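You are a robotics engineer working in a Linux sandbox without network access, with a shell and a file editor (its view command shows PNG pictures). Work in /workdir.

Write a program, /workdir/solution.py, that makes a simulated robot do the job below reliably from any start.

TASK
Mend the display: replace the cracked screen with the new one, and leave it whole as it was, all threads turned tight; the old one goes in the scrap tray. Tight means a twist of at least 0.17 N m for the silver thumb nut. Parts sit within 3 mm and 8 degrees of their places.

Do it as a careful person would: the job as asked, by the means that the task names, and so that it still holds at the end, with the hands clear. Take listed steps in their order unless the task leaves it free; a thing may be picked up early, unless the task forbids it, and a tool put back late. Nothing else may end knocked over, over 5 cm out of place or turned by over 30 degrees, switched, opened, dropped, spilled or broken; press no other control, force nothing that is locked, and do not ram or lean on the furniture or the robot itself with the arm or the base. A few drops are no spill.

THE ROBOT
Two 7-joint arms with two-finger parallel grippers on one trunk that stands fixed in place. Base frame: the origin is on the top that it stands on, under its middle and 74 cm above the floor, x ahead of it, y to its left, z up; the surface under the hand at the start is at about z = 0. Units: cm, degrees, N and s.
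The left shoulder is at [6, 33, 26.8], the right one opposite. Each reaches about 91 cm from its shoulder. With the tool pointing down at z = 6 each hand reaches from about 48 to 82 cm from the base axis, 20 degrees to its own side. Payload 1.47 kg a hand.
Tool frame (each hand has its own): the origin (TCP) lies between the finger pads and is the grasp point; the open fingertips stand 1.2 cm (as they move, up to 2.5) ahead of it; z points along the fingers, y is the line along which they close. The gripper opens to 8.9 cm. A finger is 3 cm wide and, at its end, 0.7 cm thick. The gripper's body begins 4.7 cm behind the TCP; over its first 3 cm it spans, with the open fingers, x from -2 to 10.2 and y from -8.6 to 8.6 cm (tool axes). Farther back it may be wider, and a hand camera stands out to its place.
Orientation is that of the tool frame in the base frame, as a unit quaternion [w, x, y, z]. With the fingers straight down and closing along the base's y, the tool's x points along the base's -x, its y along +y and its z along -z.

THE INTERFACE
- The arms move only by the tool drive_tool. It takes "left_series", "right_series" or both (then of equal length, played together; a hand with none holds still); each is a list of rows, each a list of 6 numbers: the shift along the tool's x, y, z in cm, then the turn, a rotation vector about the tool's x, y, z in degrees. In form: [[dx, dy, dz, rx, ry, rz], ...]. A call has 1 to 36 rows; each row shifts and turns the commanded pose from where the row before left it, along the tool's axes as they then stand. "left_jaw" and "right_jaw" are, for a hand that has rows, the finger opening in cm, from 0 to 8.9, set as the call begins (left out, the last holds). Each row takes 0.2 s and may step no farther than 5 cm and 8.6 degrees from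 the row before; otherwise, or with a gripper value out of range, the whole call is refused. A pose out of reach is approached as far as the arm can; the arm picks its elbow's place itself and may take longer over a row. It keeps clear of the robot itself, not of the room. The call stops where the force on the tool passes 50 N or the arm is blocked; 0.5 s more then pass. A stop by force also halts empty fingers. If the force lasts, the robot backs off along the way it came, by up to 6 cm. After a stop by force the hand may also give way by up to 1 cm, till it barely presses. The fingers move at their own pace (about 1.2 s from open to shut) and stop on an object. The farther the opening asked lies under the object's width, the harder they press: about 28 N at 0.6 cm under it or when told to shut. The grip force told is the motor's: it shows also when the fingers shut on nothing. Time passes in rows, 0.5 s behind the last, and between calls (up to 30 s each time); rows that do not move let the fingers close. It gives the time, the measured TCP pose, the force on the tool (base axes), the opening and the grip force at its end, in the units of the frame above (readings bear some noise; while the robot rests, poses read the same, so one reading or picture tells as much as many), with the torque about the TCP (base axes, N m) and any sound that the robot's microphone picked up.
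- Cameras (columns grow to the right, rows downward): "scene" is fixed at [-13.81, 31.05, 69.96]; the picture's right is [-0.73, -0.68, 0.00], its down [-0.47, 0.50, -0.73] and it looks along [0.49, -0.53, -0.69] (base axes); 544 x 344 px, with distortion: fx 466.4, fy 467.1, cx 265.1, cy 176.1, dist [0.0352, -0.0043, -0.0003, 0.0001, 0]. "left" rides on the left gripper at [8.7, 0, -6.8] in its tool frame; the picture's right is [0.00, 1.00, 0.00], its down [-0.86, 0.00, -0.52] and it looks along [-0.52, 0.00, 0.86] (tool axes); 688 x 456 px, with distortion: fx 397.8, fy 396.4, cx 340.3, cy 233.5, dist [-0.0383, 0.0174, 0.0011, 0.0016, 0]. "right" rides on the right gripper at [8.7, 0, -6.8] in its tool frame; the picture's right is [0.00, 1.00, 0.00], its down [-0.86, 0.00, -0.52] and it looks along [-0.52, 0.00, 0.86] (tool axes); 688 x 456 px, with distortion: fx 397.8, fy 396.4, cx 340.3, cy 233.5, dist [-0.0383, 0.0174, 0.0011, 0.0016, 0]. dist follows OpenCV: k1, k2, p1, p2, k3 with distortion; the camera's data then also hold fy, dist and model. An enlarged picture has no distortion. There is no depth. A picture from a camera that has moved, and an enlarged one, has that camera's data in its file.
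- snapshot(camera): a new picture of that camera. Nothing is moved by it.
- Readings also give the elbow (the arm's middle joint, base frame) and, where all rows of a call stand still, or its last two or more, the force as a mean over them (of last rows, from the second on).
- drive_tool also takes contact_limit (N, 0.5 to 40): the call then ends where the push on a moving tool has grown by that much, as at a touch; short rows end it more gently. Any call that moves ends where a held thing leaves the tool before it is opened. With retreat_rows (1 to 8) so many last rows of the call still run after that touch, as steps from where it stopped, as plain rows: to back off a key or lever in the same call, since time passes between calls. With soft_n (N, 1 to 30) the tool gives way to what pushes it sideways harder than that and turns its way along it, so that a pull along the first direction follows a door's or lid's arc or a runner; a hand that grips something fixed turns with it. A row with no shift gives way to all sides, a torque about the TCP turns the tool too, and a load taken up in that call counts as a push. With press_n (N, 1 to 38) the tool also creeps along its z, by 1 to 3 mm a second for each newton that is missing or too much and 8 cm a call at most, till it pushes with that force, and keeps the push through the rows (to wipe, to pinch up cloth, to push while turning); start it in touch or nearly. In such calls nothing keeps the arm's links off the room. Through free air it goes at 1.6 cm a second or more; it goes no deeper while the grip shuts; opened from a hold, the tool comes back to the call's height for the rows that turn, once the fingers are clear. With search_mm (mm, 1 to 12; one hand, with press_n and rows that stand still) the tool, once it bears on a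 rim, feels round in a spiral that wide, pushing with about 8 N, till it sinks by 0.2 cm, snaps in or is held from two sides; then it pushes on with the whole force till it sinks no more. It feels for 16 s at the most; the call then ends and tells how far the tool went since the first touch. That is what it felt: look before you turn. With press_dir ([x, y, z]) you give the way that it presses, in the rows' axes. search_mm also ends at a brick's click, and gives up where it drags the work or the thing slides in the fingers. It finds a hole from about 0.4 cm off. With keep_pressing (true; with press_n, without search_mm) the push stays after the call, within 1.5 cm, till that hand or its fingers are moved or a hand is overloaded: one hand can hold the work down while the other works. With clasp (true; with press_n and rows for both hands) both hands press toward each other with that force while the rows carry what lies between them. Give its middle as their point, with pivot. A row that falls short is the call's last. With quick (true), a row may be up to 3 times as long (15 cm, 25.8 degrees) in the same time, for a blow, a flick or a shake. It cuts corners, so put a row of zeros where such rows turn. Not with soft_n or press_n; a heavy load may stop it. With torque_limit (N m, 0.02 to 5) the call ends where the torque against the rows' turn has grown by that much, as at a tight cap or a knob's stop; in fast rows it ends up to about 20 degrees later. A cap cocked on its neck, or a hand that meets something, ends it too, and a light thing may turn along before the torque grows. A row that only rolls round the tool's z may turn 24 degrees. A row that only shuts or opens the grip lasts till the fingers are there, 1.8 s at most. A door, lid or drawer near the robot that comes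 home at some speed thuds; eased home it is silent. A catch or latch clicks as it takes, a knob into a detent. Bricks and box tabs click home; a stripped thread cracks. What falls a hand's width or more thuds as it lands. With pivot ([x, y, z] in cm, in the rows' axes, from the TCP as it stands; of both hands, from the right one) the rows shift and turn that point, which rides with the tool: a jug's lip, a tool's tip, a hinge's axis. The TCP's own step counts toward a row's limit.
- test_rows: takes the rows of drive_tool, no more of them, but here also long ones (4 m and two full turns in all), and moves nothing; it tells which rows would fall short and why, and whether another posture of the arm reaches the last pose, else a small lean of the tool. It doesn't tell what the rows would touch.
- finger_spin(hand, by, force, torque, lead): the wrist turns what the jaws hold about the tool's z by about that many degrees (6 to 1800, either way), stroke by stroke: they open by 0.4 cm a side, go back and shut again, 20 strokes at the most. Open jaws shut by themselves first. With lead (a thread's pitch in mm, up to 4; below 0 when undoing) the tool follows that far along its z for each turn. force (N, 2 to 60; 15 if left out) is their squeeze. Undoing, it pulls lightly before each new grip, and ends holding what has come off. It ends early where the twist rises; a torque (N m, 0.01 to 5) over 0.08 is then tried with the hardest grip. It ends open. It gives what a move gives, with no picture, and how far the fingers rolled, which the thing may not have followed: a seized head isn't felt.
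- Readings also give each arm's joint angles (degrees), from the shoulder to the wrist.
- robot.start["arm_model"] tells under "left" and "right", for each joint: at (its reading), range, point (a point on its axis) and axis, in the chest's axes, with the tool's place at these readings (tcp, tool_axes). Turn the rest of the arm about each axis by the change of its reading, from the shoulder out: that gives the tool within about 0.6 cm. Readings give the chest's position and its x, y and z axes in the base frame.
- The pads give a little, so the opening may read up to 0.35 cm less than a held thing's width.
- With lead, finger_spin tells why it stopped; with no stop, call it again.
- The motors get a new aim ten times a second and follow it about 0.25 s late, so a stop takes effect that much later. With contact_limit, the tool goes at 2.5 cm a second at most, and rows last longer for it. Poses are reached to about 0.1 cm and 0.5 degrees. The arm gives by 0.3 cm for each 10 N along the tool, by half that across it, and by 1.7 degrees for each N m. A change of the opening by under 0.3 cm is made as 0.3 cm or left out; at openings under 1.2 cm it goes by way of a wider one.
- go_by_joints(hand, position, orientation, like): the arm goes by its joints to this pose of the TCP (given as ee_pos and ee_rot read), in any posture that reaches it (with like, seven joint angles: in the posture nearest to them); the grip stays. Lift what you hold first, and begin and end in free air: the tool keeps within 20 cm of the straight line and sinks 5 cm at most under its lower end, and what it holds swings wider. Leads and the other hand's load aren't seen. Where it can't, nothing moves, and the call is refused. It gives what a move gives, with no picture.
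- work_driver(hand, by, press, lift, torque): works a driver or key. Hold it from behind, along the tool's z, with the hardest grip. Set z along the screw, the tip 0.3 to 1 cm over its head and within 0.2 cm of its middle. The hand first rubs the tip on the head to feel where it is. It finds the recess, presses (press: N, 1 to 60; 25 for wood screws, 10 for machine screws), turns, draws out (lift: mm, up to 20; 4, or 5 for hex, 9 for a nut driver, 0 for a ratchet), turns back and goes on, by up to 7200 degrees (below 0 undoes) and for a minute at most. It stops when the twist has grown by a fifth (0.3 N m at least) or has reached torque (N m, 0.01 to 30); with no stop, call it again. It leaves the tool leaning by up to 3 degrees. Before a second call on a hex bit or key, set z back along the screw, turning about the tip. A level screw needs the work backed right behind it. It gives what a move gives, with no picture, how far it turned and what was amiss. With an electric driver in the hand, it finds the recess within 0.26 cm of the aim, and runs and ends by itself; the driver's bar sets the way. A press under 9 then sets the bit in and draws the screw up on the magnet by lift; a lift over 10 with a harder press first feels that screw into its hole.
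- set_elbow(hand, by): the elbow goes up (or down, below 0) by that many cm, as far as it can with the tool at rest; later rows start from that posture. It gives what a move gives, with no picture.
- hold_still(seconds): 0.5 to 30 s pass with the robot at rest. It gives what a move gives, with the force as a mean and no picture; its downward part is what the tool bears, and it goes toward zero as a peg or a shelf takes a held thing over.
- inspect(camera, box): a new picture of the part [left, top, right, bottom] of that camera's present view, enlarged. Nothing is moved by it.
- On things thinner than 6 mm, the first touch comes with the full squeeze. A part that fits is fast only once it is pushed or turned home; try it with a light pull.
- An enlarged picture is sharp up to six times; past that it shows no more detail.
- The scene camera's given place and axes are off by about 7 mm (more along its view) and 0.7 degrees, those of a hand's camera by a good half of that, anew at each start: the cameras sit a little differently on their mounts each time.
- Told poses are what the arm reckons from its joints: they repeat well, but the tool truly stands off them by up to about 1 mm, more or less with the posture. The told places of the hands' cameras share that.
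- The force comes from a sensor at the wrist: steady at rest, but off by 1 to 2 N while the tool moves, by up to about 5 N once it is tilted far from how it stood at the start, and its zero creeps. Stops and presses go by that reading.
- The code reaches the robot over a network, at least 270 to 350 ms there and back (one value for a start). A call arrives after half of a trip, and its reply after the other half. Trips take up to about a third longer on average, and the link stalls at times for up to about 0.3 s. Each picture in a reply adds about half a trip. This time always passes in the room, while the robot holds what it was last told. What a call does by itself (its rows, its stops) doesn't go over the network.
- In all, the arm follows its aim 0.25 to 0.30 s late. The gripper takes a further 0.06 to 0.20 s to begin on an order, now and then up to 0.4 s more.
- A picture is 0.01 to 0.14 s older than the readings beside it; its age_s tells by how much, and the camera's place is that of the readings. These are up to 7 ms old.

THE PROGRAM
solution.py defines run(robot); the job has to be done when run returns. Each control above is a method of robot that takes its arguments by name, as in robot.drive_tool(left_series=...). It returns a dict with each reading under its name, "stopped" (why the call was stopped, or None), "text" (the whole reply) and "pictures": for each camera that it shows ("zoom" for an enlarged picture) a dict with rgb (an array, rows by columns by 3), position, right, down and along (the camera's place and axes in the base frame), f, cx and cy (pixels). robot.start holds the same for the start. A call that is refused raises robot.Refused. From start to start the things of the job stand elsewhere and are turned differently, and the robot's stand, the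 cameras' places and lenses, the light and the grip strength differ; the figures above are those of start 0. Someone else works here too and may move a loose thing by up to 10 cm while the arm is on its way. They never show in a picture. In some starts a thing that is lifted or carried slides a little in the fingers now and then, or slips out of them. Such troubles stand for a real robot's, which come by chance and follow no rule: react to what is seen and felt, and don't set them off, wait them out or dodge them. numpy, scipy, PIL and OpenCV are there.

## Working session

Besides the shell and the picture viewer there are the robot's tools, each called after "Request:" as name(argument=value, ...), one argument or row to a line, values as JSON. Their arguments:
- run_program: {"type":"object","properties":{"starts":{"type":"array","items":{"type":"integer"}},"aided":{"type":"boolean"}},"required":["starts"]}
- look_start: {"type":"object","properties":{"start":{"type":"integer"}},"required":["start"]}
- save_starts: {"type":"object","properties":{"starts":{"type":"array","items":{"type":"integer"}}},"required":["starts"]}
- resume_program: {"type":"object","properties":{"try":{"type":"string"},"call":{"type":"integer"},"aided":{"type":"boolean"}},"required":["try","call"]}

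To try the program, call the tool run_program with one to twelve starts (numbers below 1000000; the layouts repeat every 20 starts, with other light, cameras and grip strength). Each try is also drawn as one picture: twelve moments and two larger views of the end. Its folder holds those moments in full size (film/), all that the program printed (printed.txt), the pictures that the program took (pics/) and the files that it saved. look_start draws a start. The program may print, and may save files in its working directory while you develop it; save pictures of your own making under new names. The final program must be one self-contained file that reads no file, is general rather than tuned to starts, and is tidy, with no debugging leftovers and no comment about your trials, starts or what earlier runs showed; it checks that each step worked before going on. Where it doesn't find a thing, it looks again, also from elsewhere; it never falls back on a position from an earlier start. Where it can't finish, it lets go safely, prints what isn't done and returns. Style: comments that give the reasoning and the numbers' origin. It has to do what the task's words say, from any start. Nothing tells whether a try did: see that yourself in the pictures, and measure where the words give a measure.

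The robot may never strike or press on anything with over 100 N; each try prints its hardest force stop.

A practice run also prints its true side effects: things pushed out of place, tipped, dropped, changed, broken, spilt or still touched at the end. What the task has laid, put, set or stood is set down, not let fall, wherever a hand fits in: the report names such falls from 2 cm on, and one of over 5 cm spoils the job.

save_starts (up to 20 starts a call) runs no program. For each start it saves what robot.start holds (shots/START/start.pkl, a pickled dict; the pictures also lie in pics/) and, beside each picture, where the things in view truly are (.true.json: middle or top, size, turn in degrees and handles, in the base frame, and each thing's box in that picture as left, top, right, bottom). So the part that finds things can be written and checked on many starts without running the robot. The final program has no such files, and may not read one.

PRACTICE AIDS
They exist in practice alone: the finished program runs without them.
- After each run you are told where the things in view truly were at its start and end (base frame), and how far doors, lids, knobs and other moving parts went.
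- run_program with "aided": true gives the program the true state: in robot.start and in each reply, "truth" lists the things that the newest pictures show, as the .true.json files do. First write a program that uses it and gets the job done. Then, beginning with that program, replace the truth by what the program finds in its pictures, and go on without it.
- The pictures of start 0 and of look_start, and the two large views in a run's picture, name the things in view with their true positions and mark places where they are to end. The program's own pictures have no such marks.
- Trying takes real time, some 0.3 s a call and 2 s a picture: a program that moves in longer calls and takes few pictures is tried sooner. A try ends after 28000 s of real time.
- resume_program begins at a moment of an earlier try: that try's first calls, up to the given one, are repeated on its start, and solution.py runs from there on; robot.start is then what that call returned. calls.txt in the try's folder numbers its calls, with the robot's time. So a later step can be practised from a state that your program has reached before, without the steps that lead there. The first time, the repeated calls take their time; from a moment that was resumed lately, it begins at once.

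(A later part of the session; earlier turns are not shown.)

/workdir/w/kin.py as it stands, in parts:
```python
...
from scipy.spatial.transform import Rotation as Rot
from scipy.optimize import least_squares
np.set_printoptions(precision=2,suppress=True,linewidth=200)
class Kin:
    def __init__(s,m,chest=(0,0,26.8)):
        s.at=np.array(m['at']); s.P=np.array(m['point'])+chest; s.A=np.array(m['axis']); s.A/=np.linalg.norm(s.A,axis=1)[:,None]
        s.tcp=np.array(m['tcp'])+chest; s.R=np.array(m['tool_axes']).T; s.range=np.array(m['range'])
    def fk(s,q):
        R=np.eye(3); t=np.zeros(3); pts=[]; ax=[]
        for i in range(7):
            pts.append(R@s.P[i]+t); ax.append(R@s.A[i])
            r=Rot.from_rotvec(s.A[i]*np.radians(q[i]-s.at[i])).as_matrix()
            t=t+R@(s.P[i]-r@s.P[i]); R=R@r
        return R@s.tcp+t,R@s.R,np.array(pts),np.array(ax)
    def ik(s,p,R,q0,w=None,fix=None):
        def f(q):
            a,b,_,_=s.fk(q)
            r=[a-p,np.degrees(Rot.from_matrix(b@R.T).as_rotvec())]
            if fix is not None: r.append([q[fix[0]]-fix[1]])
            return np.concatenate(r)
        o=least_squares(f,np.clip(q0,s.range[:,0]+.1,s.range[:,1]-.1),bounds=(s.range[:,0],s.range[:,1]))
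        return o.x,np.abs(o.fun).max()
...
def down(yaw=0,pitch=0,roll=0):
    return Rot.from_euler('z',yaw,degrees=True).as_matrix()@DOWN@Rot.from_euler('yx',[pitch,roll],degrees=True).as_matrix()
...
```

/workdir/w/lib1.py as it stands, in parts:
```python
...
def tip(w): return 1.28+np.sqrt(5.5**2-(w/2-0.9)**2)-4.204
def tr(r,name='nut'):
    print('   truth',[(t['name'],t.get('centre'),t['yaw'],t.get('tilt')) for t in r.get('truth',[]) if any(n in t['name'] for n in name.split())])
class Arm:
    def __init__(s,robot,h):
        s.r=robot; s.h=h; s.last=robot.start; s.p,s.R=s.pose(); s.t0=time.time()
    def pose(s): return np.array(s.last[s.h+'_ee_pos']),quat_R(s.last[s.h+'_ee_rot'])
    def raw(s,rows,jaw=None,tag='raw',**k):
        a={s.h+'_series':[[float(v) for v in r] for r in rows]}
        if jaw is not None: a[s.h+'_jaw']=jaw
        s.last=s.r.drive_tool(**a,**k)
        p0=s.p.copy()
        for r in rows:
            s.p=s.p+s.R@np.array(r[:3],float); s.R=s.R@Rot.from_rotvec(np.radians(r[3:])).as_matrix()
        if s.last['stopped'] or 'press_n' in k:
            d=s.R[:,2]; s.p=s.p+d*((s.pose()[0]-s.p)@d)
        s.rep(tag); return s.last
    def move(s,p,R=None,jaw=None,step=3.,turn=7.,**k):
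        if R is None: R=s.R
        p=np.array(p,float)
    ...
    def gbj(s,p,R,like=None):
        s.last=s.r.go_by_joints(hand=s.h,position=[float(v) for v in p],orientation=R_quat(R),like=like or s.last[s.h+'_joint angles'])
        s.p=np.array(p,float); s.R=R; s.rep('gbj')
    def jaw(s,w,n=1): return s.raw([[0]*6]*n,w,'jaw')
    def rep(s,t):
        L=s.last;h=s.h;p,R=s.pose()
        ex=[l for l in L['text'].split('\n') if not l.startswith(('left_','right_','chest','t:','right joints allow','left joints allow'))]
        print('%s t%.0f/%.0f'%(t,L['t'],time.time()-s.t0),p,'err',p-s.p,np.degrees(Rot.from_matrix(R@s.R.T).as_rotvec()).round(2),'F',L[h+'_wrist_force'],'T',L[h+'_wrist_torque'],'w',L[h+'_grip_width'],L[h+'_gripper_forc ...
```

```bash
cd /workdir; python3 - <<'E'
s=open('w/lib1.py').read()
k=open('w/kin.py').read()
k=k[k.index('class Kin'):k.index('DOWN=')]
s=s.replace("class Arm:","from scipy.optimize import least_squares\n"+k+"class Fail(Exception): pass\nclass Arm:")
s=s.replace("s.t0=time.time()","s.t0=time.time(); s.k=Kin(robot.start['arm_model'][h]) if 'arm_model' in robot.start else Kin(pickle.load(open('/workdir/shots/0/start.pkl','rb'))['arm_model'][h]); s.quiet=False")
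s=s.replace("        s.rep(tag); return s.last","""        s.rep(tag)
        if 'out of reach' in s.last['text'] or 'measured one' in s.last['text']: raise Fail()
        return s.last""")
s=s.replace("    def jaw(","""    def post(s,p,R,j3):
        q,e=s.k.ik(np.array(p,float),R,np.array(s.last[s.h+'_joint angles']),fix=(2,j3))
        s.gbj(p,R,[float(v) for v in q])
    def force(s,n=4):
        s.raw([[0]*6]*n,tag='F'); return np.array(s.last[s.h+'_wrist_force'])
    def jaw(""")
s=s.replace("    def rep(s,t):\n","    def rep(s,t):\n        if s.quiet: return\n")
s=s.replace("ex or '')","[e[:110] for e in ex] or '')")
open('w/lib2.py','w').write(s)
E
cat w/lib2.py > solution.py; cat >> solution.py <<'E'
def find(r,n): return [t for t in r['truth'] if n in t['name'] and 'centre' in t]
def run(robot):
    try: go(robot)
    except Fail: print('FAIL')
def unscrew(robot,a,p,spot):
    a.post([p[0],p[1],11],down(90),0)
    a.jaw(3.8)
    robot.snapshot(camera='left')
    a.move([p[0],p[1],7.15])
    rows=[[0,0,0,0,0,20]]*8
    print(robot.test_rows(left_series=rows)['text'],robot.test_rows(left_series=[[0,0,0,0,0,-20]]*8)['text'])
    a.raw([[0,0,0,0,0,20]]*6)
    f0=a.force()
    for i in range(16):
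        a.quiet=i>0
        a.jaw(1.6)
        a.raw([[0,0,-0.1*24/360,0,0,-24]]*10,tag='turn')
        z=a.p[2]
        if i>=8:
            a.move([p[0],p[1],z+.25]); f=a.force()
            print('   turns %.2f'%((i+1)*240/360),'F',f-f0,a.last['left_wrist_torque']); tr(robot.snapshot(camera='left'))
            if f[2]-f0[2]>-0.9: break
            a.move([p[0],p[1],z])
        a.jaw(3.4)
        a.raw([[0,0,0,0,0,24]]*10,tag='back')
    a.quiet=False
    a.move([p[0],p[1],10]); a.force()
    a.move([p[0],p[1],10],down(90))
    tr(robot.snapshot(camera='left'),'nut case')
    robot.inspect(camera='left',box=[230,250,450,396])
    a.move([spot[0],spot[1],10]); a.move([spot[0],spot[1],3.6])
    a.move([spot[0],spot[1],2.6],step=.1,contact_limit=2)
    a.jaw(4)
    a.move([spot[0],spot[1],11])
    tr(robot.snapshot(camera='left'),'nut case')
def carry(robot,a,c,w,ztip,zc,spot,zfloor,name):
    a.post([c[0],c[1],12],down(90),0)
    a.jaw(w+1.5); robot.snapshot(camera='left')
    a.move([c[0],c[1],ztip+tip(w)])
    a.jaw(w-.8); a.force(); robot.snapshot(camera='left')
    z=a.p[2]
    a.move([c[0],c[1],z+5.8-zc],step=.5,contact_limit=4); a.force()
    tr(robot.snapshot(camera='left'),name+' case')
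    a.move([spot[0],spot[1],a.p[2]])
    a.move([spot[0],spot[1],z-zc+zfloor+.5])
    a.move([spot[0],spot[1],z-zc+zfloor-.3],step=.1,contact_limit=2)
    a.jaw(w+1.5)
    a.move([spot[0],spot[1],12])
    tr(robot.snapshot(camera='left'),name)
def go(robot):
    c=np.array(find(robot.start,'case')[0]['centre']); t=np.array(find(robot.start,'tray')[0]['centre'])
    a=Arm(robot,'left'); r=Arm(robot,'right')
    r.post([30,r.p[1],56],down(0),20)
    a.move([a.p[0],a.p[1],35]); a.move([30,-5,35],down(90)); a.post([30,-15,30],down(180),0)
    robot.snapshot(camera='left'); robot.snapshot(camera='scene')
    a.post([c[0],c[1],15],down(90),0)
    unscrew(robot,a,c+[0,-5.6,0],c+[7.5,11,0])
    unscrew(robot,a,c+[0,5.6,0],c+[-7.5,11,0])
    carry(robot,a,c,6.0,3.2,3.4,c+[9.3,0,0],0,'bezel')
    carry(robot,a,c,5.6,2.7,3.0,c+[6.5,19.5,0],1.2,'window')
    a.move([c[0],c[1]+5,20]); robot.snapshot(camera='left')
    a.post([30,15,35],down(90),0)
E
```

```text
(no output)
```

Request:
run_program(
  starts=[8],
  aided=true,
)

```text
start 8: the program crashed; ended at 12 s after 7 calls; force stops 0; side effects: none; picture: runs/007_start8/film.png
truly, at the start (base frame, cm): new screen middle [20.5, -4.5, 1.6], turned -87.0 degrees; clear cover window middle [23.0, -24.0, 3.2], turned -90.0 degrees; black front bezel middle [23.0, -24.0, 3.8], turned -90.0 degrees; silver thumb nut middle [23.0, -18.4, 4.9], turned -90.0 degrees; silver thumb nut middle [23.0, -29.6, 4.9], turned -90.0 degrees; cracked screen middle [23.0, -24.0, 2.6], turned -90.0 degrees; scrap tray top [26.5, -44.0, 0.4], turned -90.0 degrees; display leaflet middle [48.5, -12.4, 13.3], turned -93.0 degrees; black stop cap middle [36.5, 12.5, 0.9], turned -90.0 degrees; yellow die spring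 middle [30.5, 12.5, 1.9], turned -90.0 degrees; pilot punch middle [23.9, 10.6, 1.8], turned -90.0 degrees; scrap tray middle [26.5, -44.0, 1.1], turned -90.0 degrees; panel back case middle [23.0, -24.0, 2.9], turned -90.0 degrees; square punch middle [23.9, 14.6, 1.8], turned -90.0 degrees; black stop cap middle [36.5, 19.0, 0.9], turned -90.0 degrees; yellow die spring middle [30.5, 19.0, 1.9], turned -90.0 degrees
truly, at the end (base frame, cm): new screen middle [20.5, -4.5, 1.6], turned -87.0 degrees; clear cover window middle [23.0, -24.0, 3.2], turned -90.0 degrees; black front bezel middle [23.0, -24.0, 3.8], turned -90.0 degrees; silver thumb nut middle [23.0, -18.4, 4.9], turned -90.0 degrees; silver thumb nut middle [23.0, -29.6, 4.9], turned -90.0 degrees; cracked screen middle [23.0, -24.0, 2.6], turned -90.0 degrees; scrap tray top [26.5, -44.0, 0.4], turned -90.0 degrees; display leaflet middle [48.5, -12.4, 13.3], turned -93.0 degrees; panel back case middle [23.0, -24.0, 2.9], turned -90.0 degrees; pilot punch middle [23.9, 10.6, 1.8], turned -90.0 degrees; yellow die spring middle [30.5, 12.5, 1.9], turned -90.0 degrees; black stop cap middle [36.5, 12.5, 0.9], turned -90.0 degrees; steel dowel middle [18.9, 12.6, 2.0], turned -90.0 degrees; square punch middle [23.9, 14.6, 1.8], turned -90.0 degrees; scrap tray middle [26.5, -44.0, 1.1], turned -90.0 degrees; yellow die spring middle [30.5, 19.0, 1.9], turned -90.0 degrees
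gbj t2/1 [ 30.02 -46.27  55.98] err [ 0.02 -0.02 -0.02] [ 0.   -0.23  0.  ] F [-0.3, 0.5, 0.0] T [-0.06, -0.03, -0.02] w 8.88 0.1 J [-67, -23, 21, 78, 10, 123, 138] 
move t3/1 [38.7  -5.49 35.02] err [-0.03  0.03  0.02] [0. 0. 0.] F [-0.1, -0.3, -0.3] T [0.04, -0.02, 0.01] w 8.88 0.0 J [44, 6, 6, 90, 0, 84, -130] 
move t7/2 [29.99 -4.99 34.96] err [-0.01  0.01 -0.04] [-0.16  0.   -0.16] F [-0.1, -0.1, -0.1] T [0.01, -0.04, 0.0] w 8.88 0.0 J [47, -6, 10, 103, 1, 82, -33] 
gbj t10/3 [ 30.03 -15.01  30.  ] err [ 0.03 -0.01  0.  ] [ 0.11  0.11 -0.11] F [-0.1, 0.1, -0.1] T [-0.01, -0.03, 0.0] w 8.88 0.0 J [59, 12, 4, 91, -1, 78, 64] 
Traceback (most recent call last):
  File "solution.py", line 79, in run
    try: go(robot)
         ~~^^^^^^^
  File "solution.py", line 132, in go
    a.post([c[0],c[1],15],down(90),0)
    ~~~~~~^^^^^^^^^^^^^^^^^^^^^^^^^^^
  File "solution.py", line 68, in post
    s.gbj(p,R,[float(v) for v in q])
    ~~~~~^^^^^^^^^^^^^^^^^^^^^^^^^^^
  File "solution.py", line 64, in gbj
    s.last=s.r.go_by_joints(hand=s.h,position=[float(v) for v in p],orientation=R_quat(R),like=like or s.last[s.h+'_joint angles'])
           ~~~~~~~~~~~~~~~~^^^^^^^^^^^^^^^^^^^^^^^^^^^^^^^^^^^^^^^^^^^^^^^^^^^^^^^^^^^^^^^^^^^^^^^^^^^^^^^^^^^^^^^^^^^^^^^^^^^^^^^^
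Refused: it found no way there; nothing moved
```

```bash
cd /workdir; for d in $(ls -d runs/* | tail -1); do echo $d; cut -c1-330 $d/printed.txt | sed 's/silver thumb //g; s/panel back //g; s/  */ /g' ; done
```

```text
runs/007_start8
gbj t2/1 [ 30.02 -46.27 55.98] err [ 0.02 -0.02 -0.02] [ 0. -0.23 0. ] F [-0.3, 0.5, 0.0] T [-0.06, -0.03, -0.02] w 8.88 0.1 J [-67, -23, 21, 78, 10, 123, 138] 
move t3/1 [38.7 -5.49 35.02] err [-0.03 0.03 0.02] [0. 0. 0.] F [-0.1, -0.3, -0.3] T [0.04, -0.02, 0.01] w 8.88 0.0 J [44, 6, 6, 90, 0, 84, -130] 
move t7/2 [29.99 -4.99 34.96] err [-0.01 0.01 -0.04] [-0.16 0. -0.16] F [-0.1, -0.1, -0.1] T [0.01, -0.04, 0.0] w 8.88 0.0 J [47, -6, 10, 103, 1, 82, -33] 
gbj t10/3 [ 30.03 -15.01 30. ] err [ 0.03 -0.01 0. ] [ 0.11 0.11 -0.11] F [-0.1, 0.1, -0.1] T [-0.01, -0.03, 0.0] w 8.88 0.0 J [59, 12, 4, 91, -1, 78, 64] 
Traceback (most recent call last):
 File "solution.py", line 79, in run
 try: go(robot)
 ~~^^^^^^^
 File "solution.py", line 132, in go
 a.post([c[0],c[1],15],down(90),0)
 ~~~~~~^^^^^^^^^^^^^^^^^^^^^^^^^^^
 File "solution.py", line 68, in post
 s.gbj(p,R,[float(v) for v in q])
 ~~~~~^^^^^^^^^^^^^^^^^^^^^^^^^^^
 File "solution.py", line 64, in gbj
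 s.last=s.r.go_by_joints(hand=s.h,position=[float(v) for v in p],orientation=R_quat(R),like=like or s.last[s.h+'_joint angles'])
 ~~~~~~~~~~~~~~~~^^^^^^^^^^^^^^^^^^^^^^^^^^^^^^^^^^^^^^^^^^^^^^^^^^^^^^^^^^^^^^^^^^^^^^^^^^^^^^^^^^^^^^^^^^^^^^^^^^^^^^^^
Refused: it found no way there; nothing moved
```

```bash
cd /workdir; cat > w/mont.py <<'E'
import sys,cv2,numpy as np,glob
# usage: mont.py out cols w files...
out,cols,w=sys.argv[1],int(sys.argv[2]),int(sys.argv[3]); fs=sys.argv[4:]
h=w*456//688
a=[]
for f in fs:
    im=cv2.resize(cv2.imread(f),(w,h),interpolation=cv2.INTER_AREA); cv2.putText(im,f.split('/')[-1][:-4],(4,14),0,.45,(0,255,255),1); a.append(im)
while len(a)%cols: a.append(a[0]*0)
cv2.imwrite(out,np.vstack([np.hstack(a[i:i+cols]) for i in range(0,len(a),cols)]))
E
python3 w/mont.py w/a.png 2 688 $(ls runs/007_start8/pics/*.png | tail -2)
```

```text
(no output)
```

View /workdir/w/a.png

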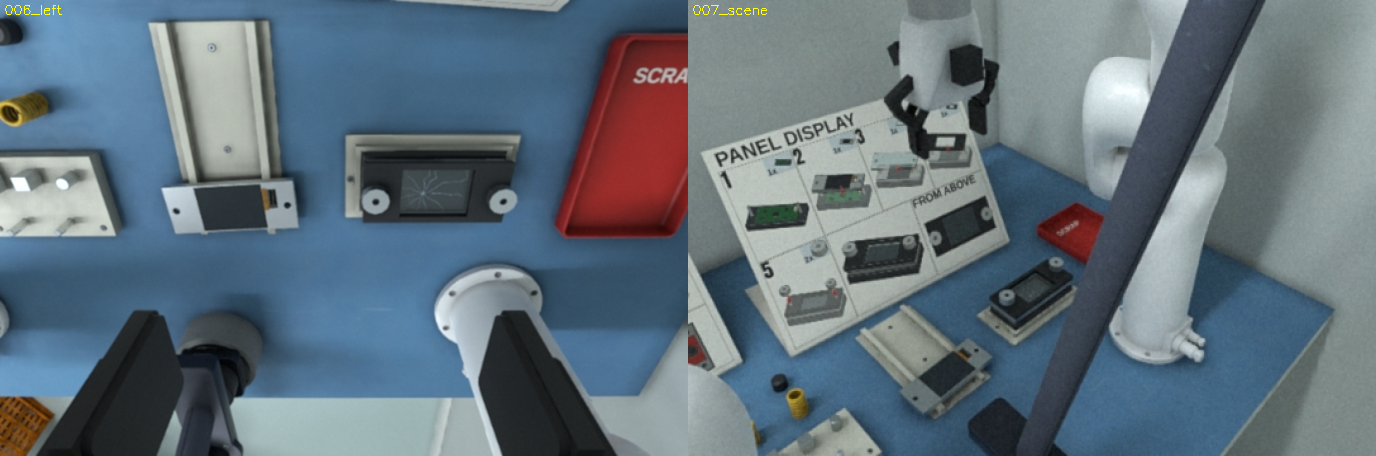

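```bash
cd /workdir; python3 - <<'E'
s=open('solution.py').read()
s=s.replace("    r.post([30,r.p[1],56],down(0),20)\n","    q=[0,-22,0,78,0,100,138]; p,R,_,_=r.k.fk(q); r.gbj(p,R,q)\n")
open('solution.py','w').write(s)
E
```

```text
(no output)
```

Request:
run_program(
  starts=[8],
  aided=true,
)

```text
start 8: the program ran to its end; ended at 22 s after 14 calls; force stops 0; side effects: none; picture: runs/008_start8/film.png
truly, at the start (base frame, cm): new screen middle [20.5, -4.5, 1.6], turned -87.0 degrees; clear cover window middle [23.0, -24.0, 3.2], turned -90.0 degrees; black front bezel middle [23.0, -24.0, 3.8], turned -90.0 degrees; silver thumb nut middle [23.0, -18.4, 4.9], turned -90.0 degrees; silver thumb nut middle [23.0, -29.6, 4.9], turned -90.0 degrees; cracked screen middle [23.0, -24.0, 2.6], turned -90.0 degrees; scrap tray top [26.5, -44.0, 0.4], turned -90.0 degrees; display leaflet middle [48.5, -12.4, 13.3], turned -93.0 degrees; black stop cap middle [36.5, 12.5, 0.9], turned -90.0 degrees; yellow die spring middle [30.5, 12.5, 1.9], turned -90.0 degrees; pilot punch middle [23.9, 10.6, 1.8], turned -90.0 degrees; scrap tray middle [26.5, -44.0, 1.1], turned -90.0 degrees; panel back case middle [23.0, -24.0, 2.9], turned -90.0 degrees; square punch middle [23.9, 14.6, 1.8], turned -90.0 degrees; black stop cap middle [36.5, 19.0, 0.9], turned -90.0 degrees; yellow die spring middle [30.5, 19.0, 1.9], turned -90.0 degrees
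truly, at the end (base frame, cm): new screen middle [20.5, -4.5, 1.6], turned -87.0 degrees; clear cover window middle [23.0, -24.0, 3.2], turned -90.0 degrees; black front bezel middle [23.0, -24.0, 3.8], turned -90.0 degrees; silver thumb nut middle [23.0, -18.4, 4.9], turned -90.0 degrees; silver thumb nut middle [23.0, -29.6, 4.9], turned -90.0 degrees; cracked screen middle [23.0, -24.0, 2.6], turned -90.0 degrees; scrap tray top [26.5, -44.0, 0.4], turned -90.0 degrees; panel back case middle [23.0, -24.0, 2.9], turned -90.0 degrees; scrap tray middle [26.5, -44.0, 1.1], turned -90.0 degrees; display leaflet middle [48.5, -12.4, 13.3], turned -93.0 degrees; pilot punch middle [23.9, 10.6, 1.8], turned -90.0 degrees; steel dowel middle [18.9, 12.6, 2.0], turned -90.0 degrees; black stop cap middle [36.5, 12.5, 0.9], turned -90.0 degrees
gbj t2/1 [ 40.91 -32.97  62.07] err [-0.02   0.019  0.005] [-0.19  0.05 -0.1 ] F [0.1, 0.7, 0.2] T [-0.09, 0.02, -0.04] w 8.88 0.0 J [0, -22, 0, 78, 0, 100, 138] 
move t4/1 [38.73 -5.51 35.  ] err [0.   0.01 0.  ] [0. 0. 0.] F [0.2, -0.5, -0.5] T [0.07, 0.02, 0.0] w 8.88 0.1 J [44, 6, 6, 90, 0, 84, -130] 
move t7/2 [29.97 -4.96 35.07] err [-0.03  0.04  0.07] [0.   0.16 0.16] F [0.1, 0.2, -0.4] T [-0.03, 0.01, 0.0] w 8.88 0.1 J [47, -6, 10, 103, 1, 83, -33] 
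gbj t10/3 [ 29.99 -14.94  30.  ] err [-0.01  0.06  0.  ] [0.   0.11 0.23] F [0.0, -0.2, 0.1] T [0.03, -0.01, 0.0] w 8.88 0.0 J [61, 11, 3, 91, 0, 78, 64] 
gbj t14/5 [ 23.03 -24.05  15.02] err [ 0.03 -0.05  0.02] [-0.   -0.16  0.  ] F [-0.3, 0.2, 0.0] T [-0.03, -0.05, 0.01] w 8.88 0.1 J [72, 28, 2, 92, -1, 60, -16] 
gbj t16/5 [ 23.01 -29.7   11.02] err [ 0.01 -0.1   0.02] [0.   0.   0.08] F [-0.5, 0.3, -0.2] T [-0.05, -0.09, 0.01] w 8.88 0.1 J [73, 42, 3, 76, -2, 62, -14] 
jaw t17/6 [ 23.01 -29.64  10.95] err [ 0.01 -0.04 -0.05] [-0.   -0.16  0.08] F [-0.1, 0.0, 0.2] T [-0.01, -0.02, 0.0] w 3.8 0.0 J [73, 42, 3, 76, -2, 62, -14] 
move t19/7 [ 23.   -29.62   7.09] err [ 0.   -0.02 -0.06] [0.   0.   0.08] F [-0.2, -0.2, 0.0] T [0.04, -0.04, -0.01] w 3.8 0.0 J [73, 45, 3, 78, -2, 57, -14] 
left hand would fall short: row 4, 5, 6, 7, 8 (row 4: the arm would meet the robot's body; short by 0.0 cm and 22.0 degrees; another posture of the arm reaches the last pose) every row is in reach
raw t22/8 [ 22.97 -29.61   7.14] err [-0.03 -0.01 -0.01] [-0.2   0.18 62.63] F [0.0, 0.1, -0.2] T [-0.01, -0.01, 0.0] w 3.8 0.1 J [66, 45, 13, 79, -11, 57, -67] ["left hand out of reach, approached as far as the arm can: row 4 (row 4: the arm would meet the robot's body; s"]
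FAIL
```

```bash
cd /workdir; cat > w/p.sh <<'E'
d=${1:-$(ls -d runs/* | tail -1)}; echo $d; cut -c1-330 $d/printed.txt | sed 's/silver thumb //g; s/panel back //g; s/  */ /g; s/\[ /[/g; s/, /,/g; s/0\.0\b/0/g; s/the force on the tool changed by as much.*//' 
E
sh w/p.sh | tail -n +5
```

```text
gbj t10/3 [29.99 -14.94 30. ] err [-0.01 0.06 0. ] [0. 0.11 0.23] F [0,-0.2,0.1] T [0.03,-0.01,0] w 8.88 0 J [61,11,3,91,0,78,64] 
gbj t14/5 [23.03 -24.05 15.02] err [0.03 -0.05 0.02] [-0. -0.16 0. ] F [-0.3,0.2,0] T [-0.03,-0.05,0.01] w 8.88 0.1 J [72,28,2,92,-1,60,-16] 
gbj t16/5 [23.01 -29.7 11.02] err [0.01 -0.1 0.02] [0. 0. 0.08] F [-0.5,0.3,-0.2] T [-0.05,-0.09,0.01] w 8.88 0.1 J [73,42,3,76,-2,62,-14] 
jaw t17/6 [23.01 -29.64 10.95] err [0.01 -0.04 -0.05] [-0. -0.16 0.08] F [-0.1,0,0.2] T [-0.01,-0.02,0] w 3.8 0 J [73,42,3,76,-2,62,-14] 
move t19/7 [23. -29.62 7.09] err [0. -0.02 -0.06] [0. 0. 0.08] F [-0.2,-0.2,0] T [0.04,-0.04,-0.01] w 3.8 0 J [73,45,3,78,-2,57,-14] 
left hand would fall short: row 4,5,6,7,8 (row 4: the arm would meet the robot's body; short by 0 cm and 22.0 degrees; another posture of the arm reaches the last pose) every row is in reach
raw t22/8 [22.97 -29.61 7.14] err [-0.03 -0.01 -0.01] [-0.2 0.18 62.63] F [0,0.1,-0.2] T [-0.01,-0.01,0] w 3.8 0.1 J [66,45,13,79,-11,57,-67] ["left hand out of reach,approached as far as the arm can: row 4 (row 4: the arm would meet the robot's body; s"]
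FAIL
```

```bash
cd /workdir; python3 - <<'E'
s=open('solution.py').read()
a=s.index("    rows=[[0,0,0,0,0,20]]*8"); b=s.index("    a.quiet=False\n    a.move([p[0],p[1],10]); a.force()")
s=s[:a]+'''    lo,hi=span(robot,a); S=hi-lo; print(lo,hi)
    roll(a,-lo)
    f0=a.force()
    for i in range(30):
        a.quiet=i>0
        a.jaw(1.6)
        roll(a,-S,0.1)
        z=a.p[2]
        if (i+1)*S>5.5*360:
            a.move([p[0],p[1],z+.25]); f=a.force()
            print('   turns %.2f'%((i+1)*S/360),'F',f-f0,a.last['left_wrist_torque']); tr(robot.snapshot(camera='left'))
            if f[2]-f0[2]>-0.9: break
            a.move([p[0],p[1],z])
        a.jaw(3.4)
        roll(a,S)
'''+s[b:]
s=s.replace("a.move([p[0],p[1],10],down(90))","roll(a,hi)")
s=s.replace("def unscrew","""import re
def span(robot,a):
    out=[]
    j7=a.last['left_joint angles'][6]
    for sg in (1,-1):
        n=int((150+sg*j7)//15)
        t=robot.test_rows(left_series=[[0,0,0,0,0,15*sg]]*(n+1))['text']
        m=re.search(r'fall short: row (\\d+)',t)
        if m: n=min(n,int(m.group(1))-2)
        out.append(-sg*n*15)
    return out
def roll(a,deg,lead=0,**k):
    n=int(np.ceil(abs(deg)/24))
    return a.raw([[0,0,lead*deg/n/360,0,0,deg/n]]*n,tag='roll',**k)
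def unscrew""")
open('solution.py','w').write(s)
E
```

```text
(no output)
```

Request:
run_program(
  starts=[8],
  aided=true,
)

```text
start 8: the program ran to its end; ended at 321 s after 170 calls; force stops 0; side effects: none; picture: runs/009_start8/film.png
truly, at the start (base frame, cm): new screen middle [20.5, -4.5, 1.6], turned -87.0 degrees; clear cover window middle [23.0, -24.0, 3.2], turned -90.0 degrees; black front bezel middle [23.0, -24.0, 3.8], turned -90.0 degrees; silver thumb nut middle [23.0, -18.4, 4.9], turned -90.0 degrees; silver thumb nut middle [23.0, -29.6, 4.9], turned -90.0 degrees; cracked screen middle [23.0, -24.0, 2.6], turned -90.0 degrees; scrap tray top [26.5, -44.0, 0.4], turned -90.0 degrees; display leaflet middle [48.5, -12.4, 13.3], turned -93.0 degrees; black stop cap middle [36.5, 12.5, 0.9], turned -90.0 degrees; yellow die spring middle [30.5, 12.5, 1.9], turned -90.0 degrees; pilot punch middle [23.9, 10.6, 1.8], turned -90.0 degrees; scrap tray middle [26.5, -44.0, 1.1], turned -90.0 degrees; panel back case middle [23.0, -24.0, 2.9], turned -90.0 degrees; square punch middle [23.9, 14.6, 1.8], turned -90.0 degrees; black stop cap middle [36.5, 19.0, 0.9], turned -90.0 degrees; yellow die spring middle [30.5, 19.0, 1.9], turned -90.0 degrees
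truly, at the end (base frame, cm): new screen middle [20.5, -4.5, 1.6], turned -87.0 degrees; clear cover window middle [29.5, -4.5, 1.4], turned -90.0 degrees; black front bezel middle [32.3, -24.0, 0.4], turned -90.0 degrees; silver thumb nut middle [15.5, -13.0, 0.8], turned -142.0 degrees; silver thumb nut middle [30.5, -13.1, 0.8], turned -67.0 degrees; cracked screen middle [23.0, -24.0, 2.6], turned -90.0 degrees; scrap tray top [26.5, -44.0, 0.4], turned -90.0 degrees; yellow die spring middle [30.5, 12.5, 1.9], turned -90.0 degrees; yellow die spring middle [30.5, 19.0, 1.9], turned -90.0 degrees; square punch middle [23.9, 14.6, 1.8], turned -90.0 degrees; pilot punch middle [23.9, 10.6, 1.8], turned -90.0 degrees; window punch middle [23.9, 19.2, 1.8], turned -90.0 degrees; black stop cap middle [36.5, 12.5, 0.9], turned -90.0 degrees; black stop cap middle [36.5, 19.0, 0.9], turned -90.0 degrees; steel dowel middle [18.9, 12.6, 2.0], turned -90.0 degrees; steel dowel middle [18.9, 17.4, 2.0], turned -90.0 degrees
0, 1, 94, -1, 56, -16] 
jaw t295/163 [ 23.03 -23.98  11.98] err [ 0.03  0.02 -0.02] [0.   0.   0.16] F [0.4, 0.5, -0.5] T [-0.08, 0.06, 0.0] w 7.08 0.1 J [72, 30, 1, 94, -1, 56, -16] 
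move t297/164 [ 23.05 -24.01   4.94] err [ 0.05  -0.01   0.003] [ 0.16 -0.    0.16] F [0.2, -0.1, -0.2] T [0.0, 0.03, 0.0] w 7.08 0.1 J [72, 36, 2, 97, -1, 47, -16] 
jaw t299/165 [ 23.04 -23.99   4.96] err [0.04  0.01  0.023] [0.   0.   0.16] F [-0.2, 0.1, -0.3] T [-0.01, -0.03, 0.0] w 5.6 27.0 J [72, 36, 2, 97, -1, 47, -16] 
F t301/166 [ 23.04 -23.98   4.96] err [0.04  0.02  0.023] [0.   0.   0.16] F [-0.2, -0.1, -0.4] T [0.01, -0.03, -0.01] w 5.6 27.3 J [72, 36, 2, 97, -1, 47, -16] 
move t304/168 [ 23.01 -24.     7.79] err [0.01  0.    0.053] [0.   0.   0.16] F [0.0, 0.1, -1.0] T [-0.01, 0.01, 0.0] w 5.6 27.3 J [72, 34, 2, 96, -1, 50, -16] 
F t305/169 [ 23.   -23.99   7.77] err [0.    0.01  0.033] [0.   0.   0.16] F [-0.1, 0.0, -0.8] T [0.0, -0.01, 0.0] w 5.6 27.2 J [72, 34, 2, 96, -1, 50, -16] 
   truth [('clear cover window', [23.0, -24.1, 6.0], -90.0, 0), ('panel back case', [23.0, -24.0, 2.9], -90.0, 0), ('window punch', [23.9, 19.2, 1.8], -90.0, 0)]
move t308/171 [29.49 -4.47  7.8 ] err [-0.01   0.03   0.063] [0.   0.   0.16] F [-0.2, -0.3, -1.1] T [0.04, -0.02, 0.0] w 5.6 27.4 J [58, 9, 0, 134, 0, 37, -32] 
move t310/171 [29.48 -4.46  3.65] err [-0.02   0.04   0.013] [0.   0.   0.16] F [-0.2, 0.1, -0.5] T [-0.01, -0.03, 0.0] w 5.6 27.6 J [58, 15, 0, 135, 0, 31, -32] 
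move t312/172 [29.53 -4.49  3.17] err [0.03 0.01 0.  ] [0.   0.   0.16] F [-0.4, 0.3, 0.2] T [-0.03, -0.04, 0.0] w 5.6 27.3 J [61, 15, -3, 135, 1, 30, -33] ['stopped in row 8 (left hand): the force on the tool changed by as much as was asked; the commanded pose now li']
jaw t314/173 [29.54 -4.49  3.17] err [0.04 0.01 0.  ] [0.   0.   0.16] F [-0.2, 0.0, -0.2] T [0.0, -0.02, 0.0] w 7.08 0.1 J [61, 15, -3, 135, 1, 30, -33] 
move t315/173 [29.51 -4.47 11.98] err [ 0.01  0.03 -0.02] [0.   0.   0.16] F [0.1, -0.2, -1.0] T [0.03, 0.01, 0.0] w 7.08 0.1 J [60, 4, -2, 132, 0, 44, -32] 
   truth [('clear cover window', [29.5, -4.5, 1.4], -90.0, 0), ('window punch', [23.9, 19.2, 1.8], -90.0, 0)]
move t318/174 [ 23.07 -18.98  19.92] err [ 0.07  0.02 -0.08] [ 0.16 -0.    0.16] F [-0.2, 0.2, -0.6] T [-0.03, -0.04, 0.0] w 7.08 0.1 J [67, 16, 5, 101, -2, 63, -17] 
gbj t320/176 [30.02 15.06 34.99] err [ 0.02  0.06 -0.01] [0.   0.   0.16] F [-0.1, 0.0, -0.5] T [0.01, -0.01, 0.0] w 7.08 0.1 J [37, -34, 0, 128, 0, 87, -53]
```

```bash
cd /workdir; sh w/p.sh | tail -n +10 | sed 's/J \[.*,\(-*[0-9]*\)\]/J7 \1/'
```

```text
-45 150
roll t21/8 [23.07 -29.55 7.2 ] err [0.07 0.05 0.05] [-0.11 -0.04 -0.23] F [-0.3,0.3,0.2] T [-0.05,-0.04,-0.01] w 3.8 0.1 J7 -56 
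F t23/8 [23.05 -29.55 7.19] err [0.05 0.05 0.04] [-0.19 0.17 0.13] F [0,0.1,-0.1] T [-0.01,-0.01,0] w 3.8 0 J7 -56 
jaw t25/9 [23.04 -29.54 7.19] err [0.04 0.06 0.04] [-0.19 0.17 0.13] F [0,0.1,0.2] T [-0.03,0,0] w 2.4 27.3 J7 -56 
roll t28/11 [23.04 -29.59 7.23] err [0.04 0.01 0.026] [-0.06 0.1 0. ] F [0.4,0.4,0] T [-0.02,0,-0.01] w 2.4 27.1 J7 123 
jaw t30/12 [23.04 -29.59 7.23] err [0.04 0.01 0.026] [-0.06 0.1 0. ] F [-0.1,0,0.2] T [0,-0.02,0] w 3.4 0 J7 123 
roll t32/13 [23.11 -29.61 7.28] err [0.11 -0.01 0.076] [-0.08 -0.41 -0.08] F [-0.6,0.2,-0.2] T [-0.04,-0.1,0.01] w 3.4 0 J7 -55 
 turns 5.96 F [0.1 2.4 -4.1] [0.02,-0.04,-0.01]
 truth [('nut',[23.0,-18.4,5.0],-90,1),('nut',[23.0,-29.6,5.7],-112.0,1)]
 turns 6.50 F [-0.2 -0.1 -0.2] [0,-0.03,0]
 truth [('nut',[23.0,-18.4,4.9],-90,0),('nut',[23.0,-29.6,5.9],83.0,0)]
move t141/72 [23.01 -29.66 10.51] err [0.01 -0.06 0.51] [-0.07 0.35 0.1 ] F [-0.1,0,0.1] T [0,-0.02,-0.01] w 2.25 26.7 J7 124 
F t142/72 [23.01 -29.64 10.47] err [0.01 -0.04 0.47] [-0.07 0.35 0.1 ] F [0,0,0] T [0,0,0] w 2.25 27.4 J7 124 
roll t145/74 [22.96 -29.58 10.47] err [-0.04 0.02 0.47] [-0. 0.16 0.16] F [0,0,0.3] T [0.01,-0.01,0] w 2.25 27.0 J7 -15 
 truth [('nut',[23.0,-18.4,4.9],-90,0),('nut',[23.0,-29.6,7.8],-67.0,0),('case',[23.0,-24.0,2.9],-90,0)]
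move t148/77 [30.53 -12.96 10.39] err [0.03 0.04 0.39] [0.08 0.24 0.16] F [-0.2,-0.1,-0.3] T [0.02,-0.03,0] w 2.25 27.2 J7 -28 
move t150/78 [30.51 -13.05 4. ] err [0.01 -0.05 0.4 ] [0.08 0.08 0.16] F [-0.2,-0.1,0] T [0.02,-0.03,0] w 2.25 27.4 J7 -29 
move t153/79 [30.48 -13.05 3.38] err [-0.02 -0.05 0. ] [0.08 0.08 0.16] F [-0.1,0.1,0.2] T [-0.02,-0.03,0] w 2.25 27.6 J7 -29 ['stopped in row 10 (left hand): 
jaw t154/79 [30.48 -13.05 3.38] err [-0.02 -0.05 0. ] [0.08 0.08 0.16] F [-0.4,0.2,0] T [-0.02,-0.06,0] w 3.95 0 J7 -29 
move t156/80 [30.49 -12.93 10.94] err [-0.01 0.07 -0.06] [0.08 0.08 0.16] F [0.1,0.4,-0.2] T [-0.05,0.01,0] w 3.95 0.1 J7 -28 
 truth [('nut',[23.0,-18.4,4.9],-90,0),('nut',[30.5,-13.1,0.8],-67.0,0),('case',[23.0,-24.0,2.9],-90,0)]
gbj t158/81 [22.93 -18.4 11. ] err [-0.07 0. 0. ] [0.08 0.08 0. ] F [-0.6,-0.8,-0.2] T [0.11,-0.08,0] w 3.95 0 J7 -18 
jaw t159/81 [22.96 -18.4 11.02] err [-0.04 0. 0.02] [0. 0.16 -0.16] F [-0.4,0.1,-0.2] T [-0.01,-0.06,0] w 3.95 0 J7 -18 
move t160/82 [23.02 -18.43 7.16] err [0.02 -0.03 0.01] [0.08 0.08 -0.16] F [-0.3,0.2,0.3] T [-0.04,-0.05,0] w 3.95 0.1 J7 -18 
-120 165
roll t163/83 [23.01 -18.47 7.22] err [0.01 -0.07 0.07] [0.03 0.11 -0.13] F [-0.1,-0.5,0.4] T [0.04,-0.04,0] w 3.95 0.1 J7 -128 
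F t165/84 [22.97 -18.46 7.2 ] err [-0.03 -0.06 0.05] [-0.14 -0.08 0.09] F [-0.2,0.2,0.2] T [-0.03,-0.04,0] w 3.95 0.1 J7 -128 
jaw t167/85 [22.98 -18.43 7.19] err [-0.02 -0.03 0.04] [0. 0. 0.09] F [-0.2,0.2,0] T [-0.02,-0.05,0] w 2.33 27.2 J7 -128 
roll t171/89 [22.99 -18.4 7.26] err [-0.01 0. 0.031] [0. 0. 0.21] F [-0.2,0.4,0.1] T [-0.05,-0.02,0.02] w 2.25 25.4 J7 136 
jaw t172/90 [22.99 -18.4 7.25] err [-0.01 0. 0.021] [0. 0. 0.05] F [-0.3,0.1,-0.1] T [-0.01,-0.05,-0.01] w 3.35 0.1 J7 136 
roll t176/91 [22.96 -18.43 7.32] err [-0.04 -0.03 0.091] [-0.17 -0.19 -0.02] F [-0.3,-0.2,0.3] T [0.02,-0.05,-0.01] w 3.35 0 J7 -128 
 turns 5.54 F [0. -0.1 -2.9] [0.08,0.01,-0.01]
 truth [('nut',[23.0,-18.4,5.7],98.0,1),('nut',[30.5,-13.1,0.8],-67.0,0)]
 turns 6.33 F [0.2 -0.1 -0.9] [-0.01,0,0]
 truth [('nut',[23.0,-18.5,5.9],22.0,0),('nut',[30.5,-13.1,0.8],-67.0,0)]
move t252/145 [22.98 -18.35 10.35] err [-0.02 0.05 0.35] [-0.07 0.09 -0.21] F [0.1,0.3,-0.2] T [-0.03,0.01,0] w 2.35 27.5 J7 137 
F t254/145 [22.98 -18.4 10.38] err [-0.02 0. 0.38] [-0.14 0.18 -0.21] F [0,-0.2,-0.6] T [0.03,-0.01,0] w 2.35 26.4 J7 137 
roll t256/146 [23. -18.42 10.31] err [0. -0.02 0.31] [0. 0. 0.08] F [-0.5,-0.1,-0.6] T [0.01,-0.07,0] w 2.35 27.8 J7 -18 
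 truth [('nut',[23.0,-18.4,7.8],-142.0,0),('nut',[30.5,-13.1,0.8],-67.0,0),('case',[23.0,-24.0,2.9],-90,0)]
move t259/149 [15.47 -12.94 10.37] err [-0.03 0.06 0.37] [-0.16 0. 0.16] F [-0.4,-0.2,-0.7] T [0.04,-0.05,0] w 2.35 27.7 J7 -11 
move t261/149 [15.52 -12.98 3.95] err [0.02 0.02 0.35] [0. 0. 0.16] F [0,-0.1,-0.5] T [0.01,0,-0.01] w 2.35 27.4 J7 -10 
move t264/150 [15.5 -13.02 3.25] err [0. -0.02 -0. ] [0. 0. 0.16] F [-0.4,-0.2,0] T [0.05,-0.03,-0.01] w 2.35 27.2 J7 -10 ['stopped in row 10 (left hand): 
jaw t265/151 [15.5 -13.02 3.25] err [0. -0.02 -0. ] [0. 0. 0.16] F [-0.4,-0.3,0] T [0.04,-0.05,0] w 3.95 0 J7 -10 
move t266/151 [15.47 -12.99 10.96] err [-0.03 0.01 -0.04] [0. 0. 0.16] F [-0.1,-0.1,-0.8] T [0.04,-0.01,0] w 3.95 0 J7 -11 
 truth [('nut',[15.5,-13.0,0.8],-142.0,0),('nut',[30.5,-13.1,0.8],-67.0,0),('case',[23.0,-24.0,2.9],-90,0)]
gbj t269/152 [23.01 -24.03 11.98] err [0.01 -0.03 -0.02] [0.08 0.08 0.16] F [-0.2,0,-0.5] T [-0.01,-0.03,-0.01] w 3.95 0.1 J7 -17 
jaw t271/153 [23.01 -24.05 12.01] err [0.01 -0.05 0.01] [0. 0. 0.16] F [-0.1,0.1,-0.2] T [-0.01,-0.01,0] w 7.47 0.1 J7 -17 
move t273/154 [22.98 -24. 5.35] err [-0.02 0. -0.009] [0.16 -0. 0.16] F [-0.1,-0.2,0] T [0.03,0,0] w 7.47 0 J7 -17 
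jaw t275/155 [22.96 -23.99 5.4 ] err [-0.04 0.01 0.041] [0. 0.16 0.16] F [0,0,0.3] T [0,0.02,0.01] w 6.0 26.8 J7 -17 
F t277/156 [22.96 -23.99 5.4 ] err [-0.04 0.01 0.041] [0. 0.16 0.16] F [-0.3,0.1,0.3] T [-0.02,-0.03,0] w 6.0 27.9 J7 -17 
move t279/157 [22.99 -24.04 7.79] err [-0.01 -0.04 0.031] [0. 0.16 0.16] F [-0.2,-0.2,-0.8] T [0.02,-0.02,0] w 6.0 27.5 J7 -16 
F t281/158 [22.98 -24.02 7.76] err [-0.02 -0.02 0.001] [0. 0.16 0.16] F [-0.3,-0.1,-0.9] T [0.01,-0.03,0] w 6.0 27.7 J7 -16 
 truth [('black front bezel',[23.0,-24.0,6.2],-90,0),('case',[23.0,-24.0,2.9],-90,0)]
move t283/159 [32.33 -23.96 7.75] err [0.03 0.04 -0.009] [0. 0.16 0.16] F [-0.2,0,-0.8] T [-0.01,-0.03,0] w 6.0 27.1 J7 -25 
move t285/160 [32.33 -24.01 2.51] err [0.03 -0.01 0.051] [0. 0.16 0.16] F [-0.4,-0.2,-0.8] T [0.03,-0.05,0] w 6.0 26.9 J7 -26 
move t287/160 [32.3 -23.99 2.12] err [0. 0.01 0. ] [0. 0. 0.16] F [-0.2,0,0] T [0.02,-0.04,0.01] w 6.0 27.4 J7 -26 ['stopped in row 6 (left hand): 
jaw t288/161 [32.3 -23.99 2.11] err [0. 0.01 -0.01] [0. 0. 0.16] F [0,0,-0.1] T [-0.01,0,0] w 7.47 0 J7 -26 
move t290/161 [32.23 -23.96 11.98] err [-0.07 0.04 -0.02] [0. 0. 0.16] F [-0.1,0.2,-0.4] T [-0.03,-0.02,0] w 7.47 0 J7 -25 
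 truth [('black front bezel',[32.3,-24.0,0.4],-90,0)]
gbj t293/163 [23.1 -24. 11.99] err [0.1 0. -0.01] [0. 0. 0.16] F [-0.1,0.1,-0.3] T [-0.01,0,-0.01] w 7.47 0 J7 -16 
jaw t295/163 [23.03 -23.98 11.98] err [0.03 0.02 -0.02] [0. 0. 0.16] F [0.4,0.5,-0.5] T [-0.08,0.06,0] w 7.08 0.1 J7 -16 
move t297/164 [23.05 -24.01 4.94] err [0.05 -0.01 0.003] [0.16 -0. 0.16] F [0.2,-0.1,-0.2] T [0,0.03,0] w 7.08 0.1 J7 -16 
jaw t299/165 [23.04 -23.99 4.96] err [0.04 0.01 0.023] [0. 0. 0.16] F [-0.2,0.1,-0.3] T [-0.01,-0.03,0] w 5.6 27.0 J7 -16 
F t301/166 [23.04 -23.98 4.96] err [0.04 0.02 0.023] [0. 0. 0.16] F [-0.2,-0.1,-0.4] T [0.01,-0.03,-0.01] w 5.6 27.3 J7 -16 
move t304/168 [23.01 -24. 7.79] err [0.01 0. 0.053] [0. 0. 0.16] F [0,0.1,-1.0] T [-0.01,0.01,0] w 5.6 27.3 J7 -16 
F t305/169 [23. -23.99 7.77] err [0. 0.01 0.033] [0. 0. 0.16] F [-0.1,0,-0.8] T [0,-0.01,0] w 5.6 27.2 J7 -16 
 truth [('clear cover window',[23.0,-24.1,6.0],-90,0),('case',[23.0,-24.0,2.9],-90,0),('window punch',[23.9,19.2,1.8],-90,0)]
move t308/171 [29.49 -4.47 7.8 ] err [-0.01 0.03 0.063] [0. 0. 0.16] F [-0.2,-0.3,-1.1] T [0.04,-0.02,0] w 5.6 27.4 J7 -32 
move t310/171 [29.48 -4.46 3.65] err [-0.02 0.04 0.013] [0. 0. 0.16] F [-0.2,0.1,-0.5] T [-0.01,-0.03,0] w 5.6 27.6 J7 -32 
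move t312/172 [29.53 -4.49 3.17] err [0.03 0.01 0. ] [0. 0. 0.16] F [-0.4,0.3,0.2] T [-0.03,-0.04,0] w 5.6 27.3 J7 -33 ['stopped in row 8 (left hand): 
jaw t314/173 [29.54 -4.49 3.17] err [0.04 0.01 0. ] [0. 0. 0.16] F [-0.2,0,-0.2] T [0,-0.02,0] w 7.08 0.1 J7 -33 
move t315/173 [29.51 -4.47 11.98] err [0.01 0.03 -0.02] [0. 0. 0.16] F [0.1,-0.2,-1.0] T [0.03,0.01,0] w 7.08 0.1 J7 -32 
 truth [('clear cover window',[29.5,-4.5,1.4],-90,0),('window punch',[23.9,19.2,1.8],-90,0)]
move t318/174 [23.07 -18.98 19.92] err [0.07 0.02 -0.08] [0.16 -0. 0.16] F [-0.2,0.2,-0.6] T [-0.03,-0.04,0] w 7.08 0.1 J7 -17 
gbj t320/176 [30.02 15.06 34.99] err [0.02 0.06 -0.01] [0. 0. 0.16] F [-0.1,0,-0.5] T [0.01,-0.01,0] w 7.08 0.1 J7 -53 
```

```bash
cd /workdir; ls runs/009_start8/pics/*.png | xargs -n1 basename | tr '\n' ' '; python3 w/mont.py w/a.png 3 560 $(ls runs/009_start8/pics/*.png | tail -15 | sed -n '1p;2p;3p;5p;6p;7p;8p;9p;10p;11p;12p;13p')
```

```text
000_left.png 000_right.png 000_scene.png 006_left.png 007_scene.png 012_left.png 078_left.png 087_left.png 092_left.png 093_zoom.png 100_left.png 104_left.png 145_left.png 154_left.png 158_left.png 159_zoom.png 166_left.png 169_left.png 173_left.png 177_left.png 183_left.png 187_left.png 191_left.png 194_left.png 201_left.png 203_left.png 
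```

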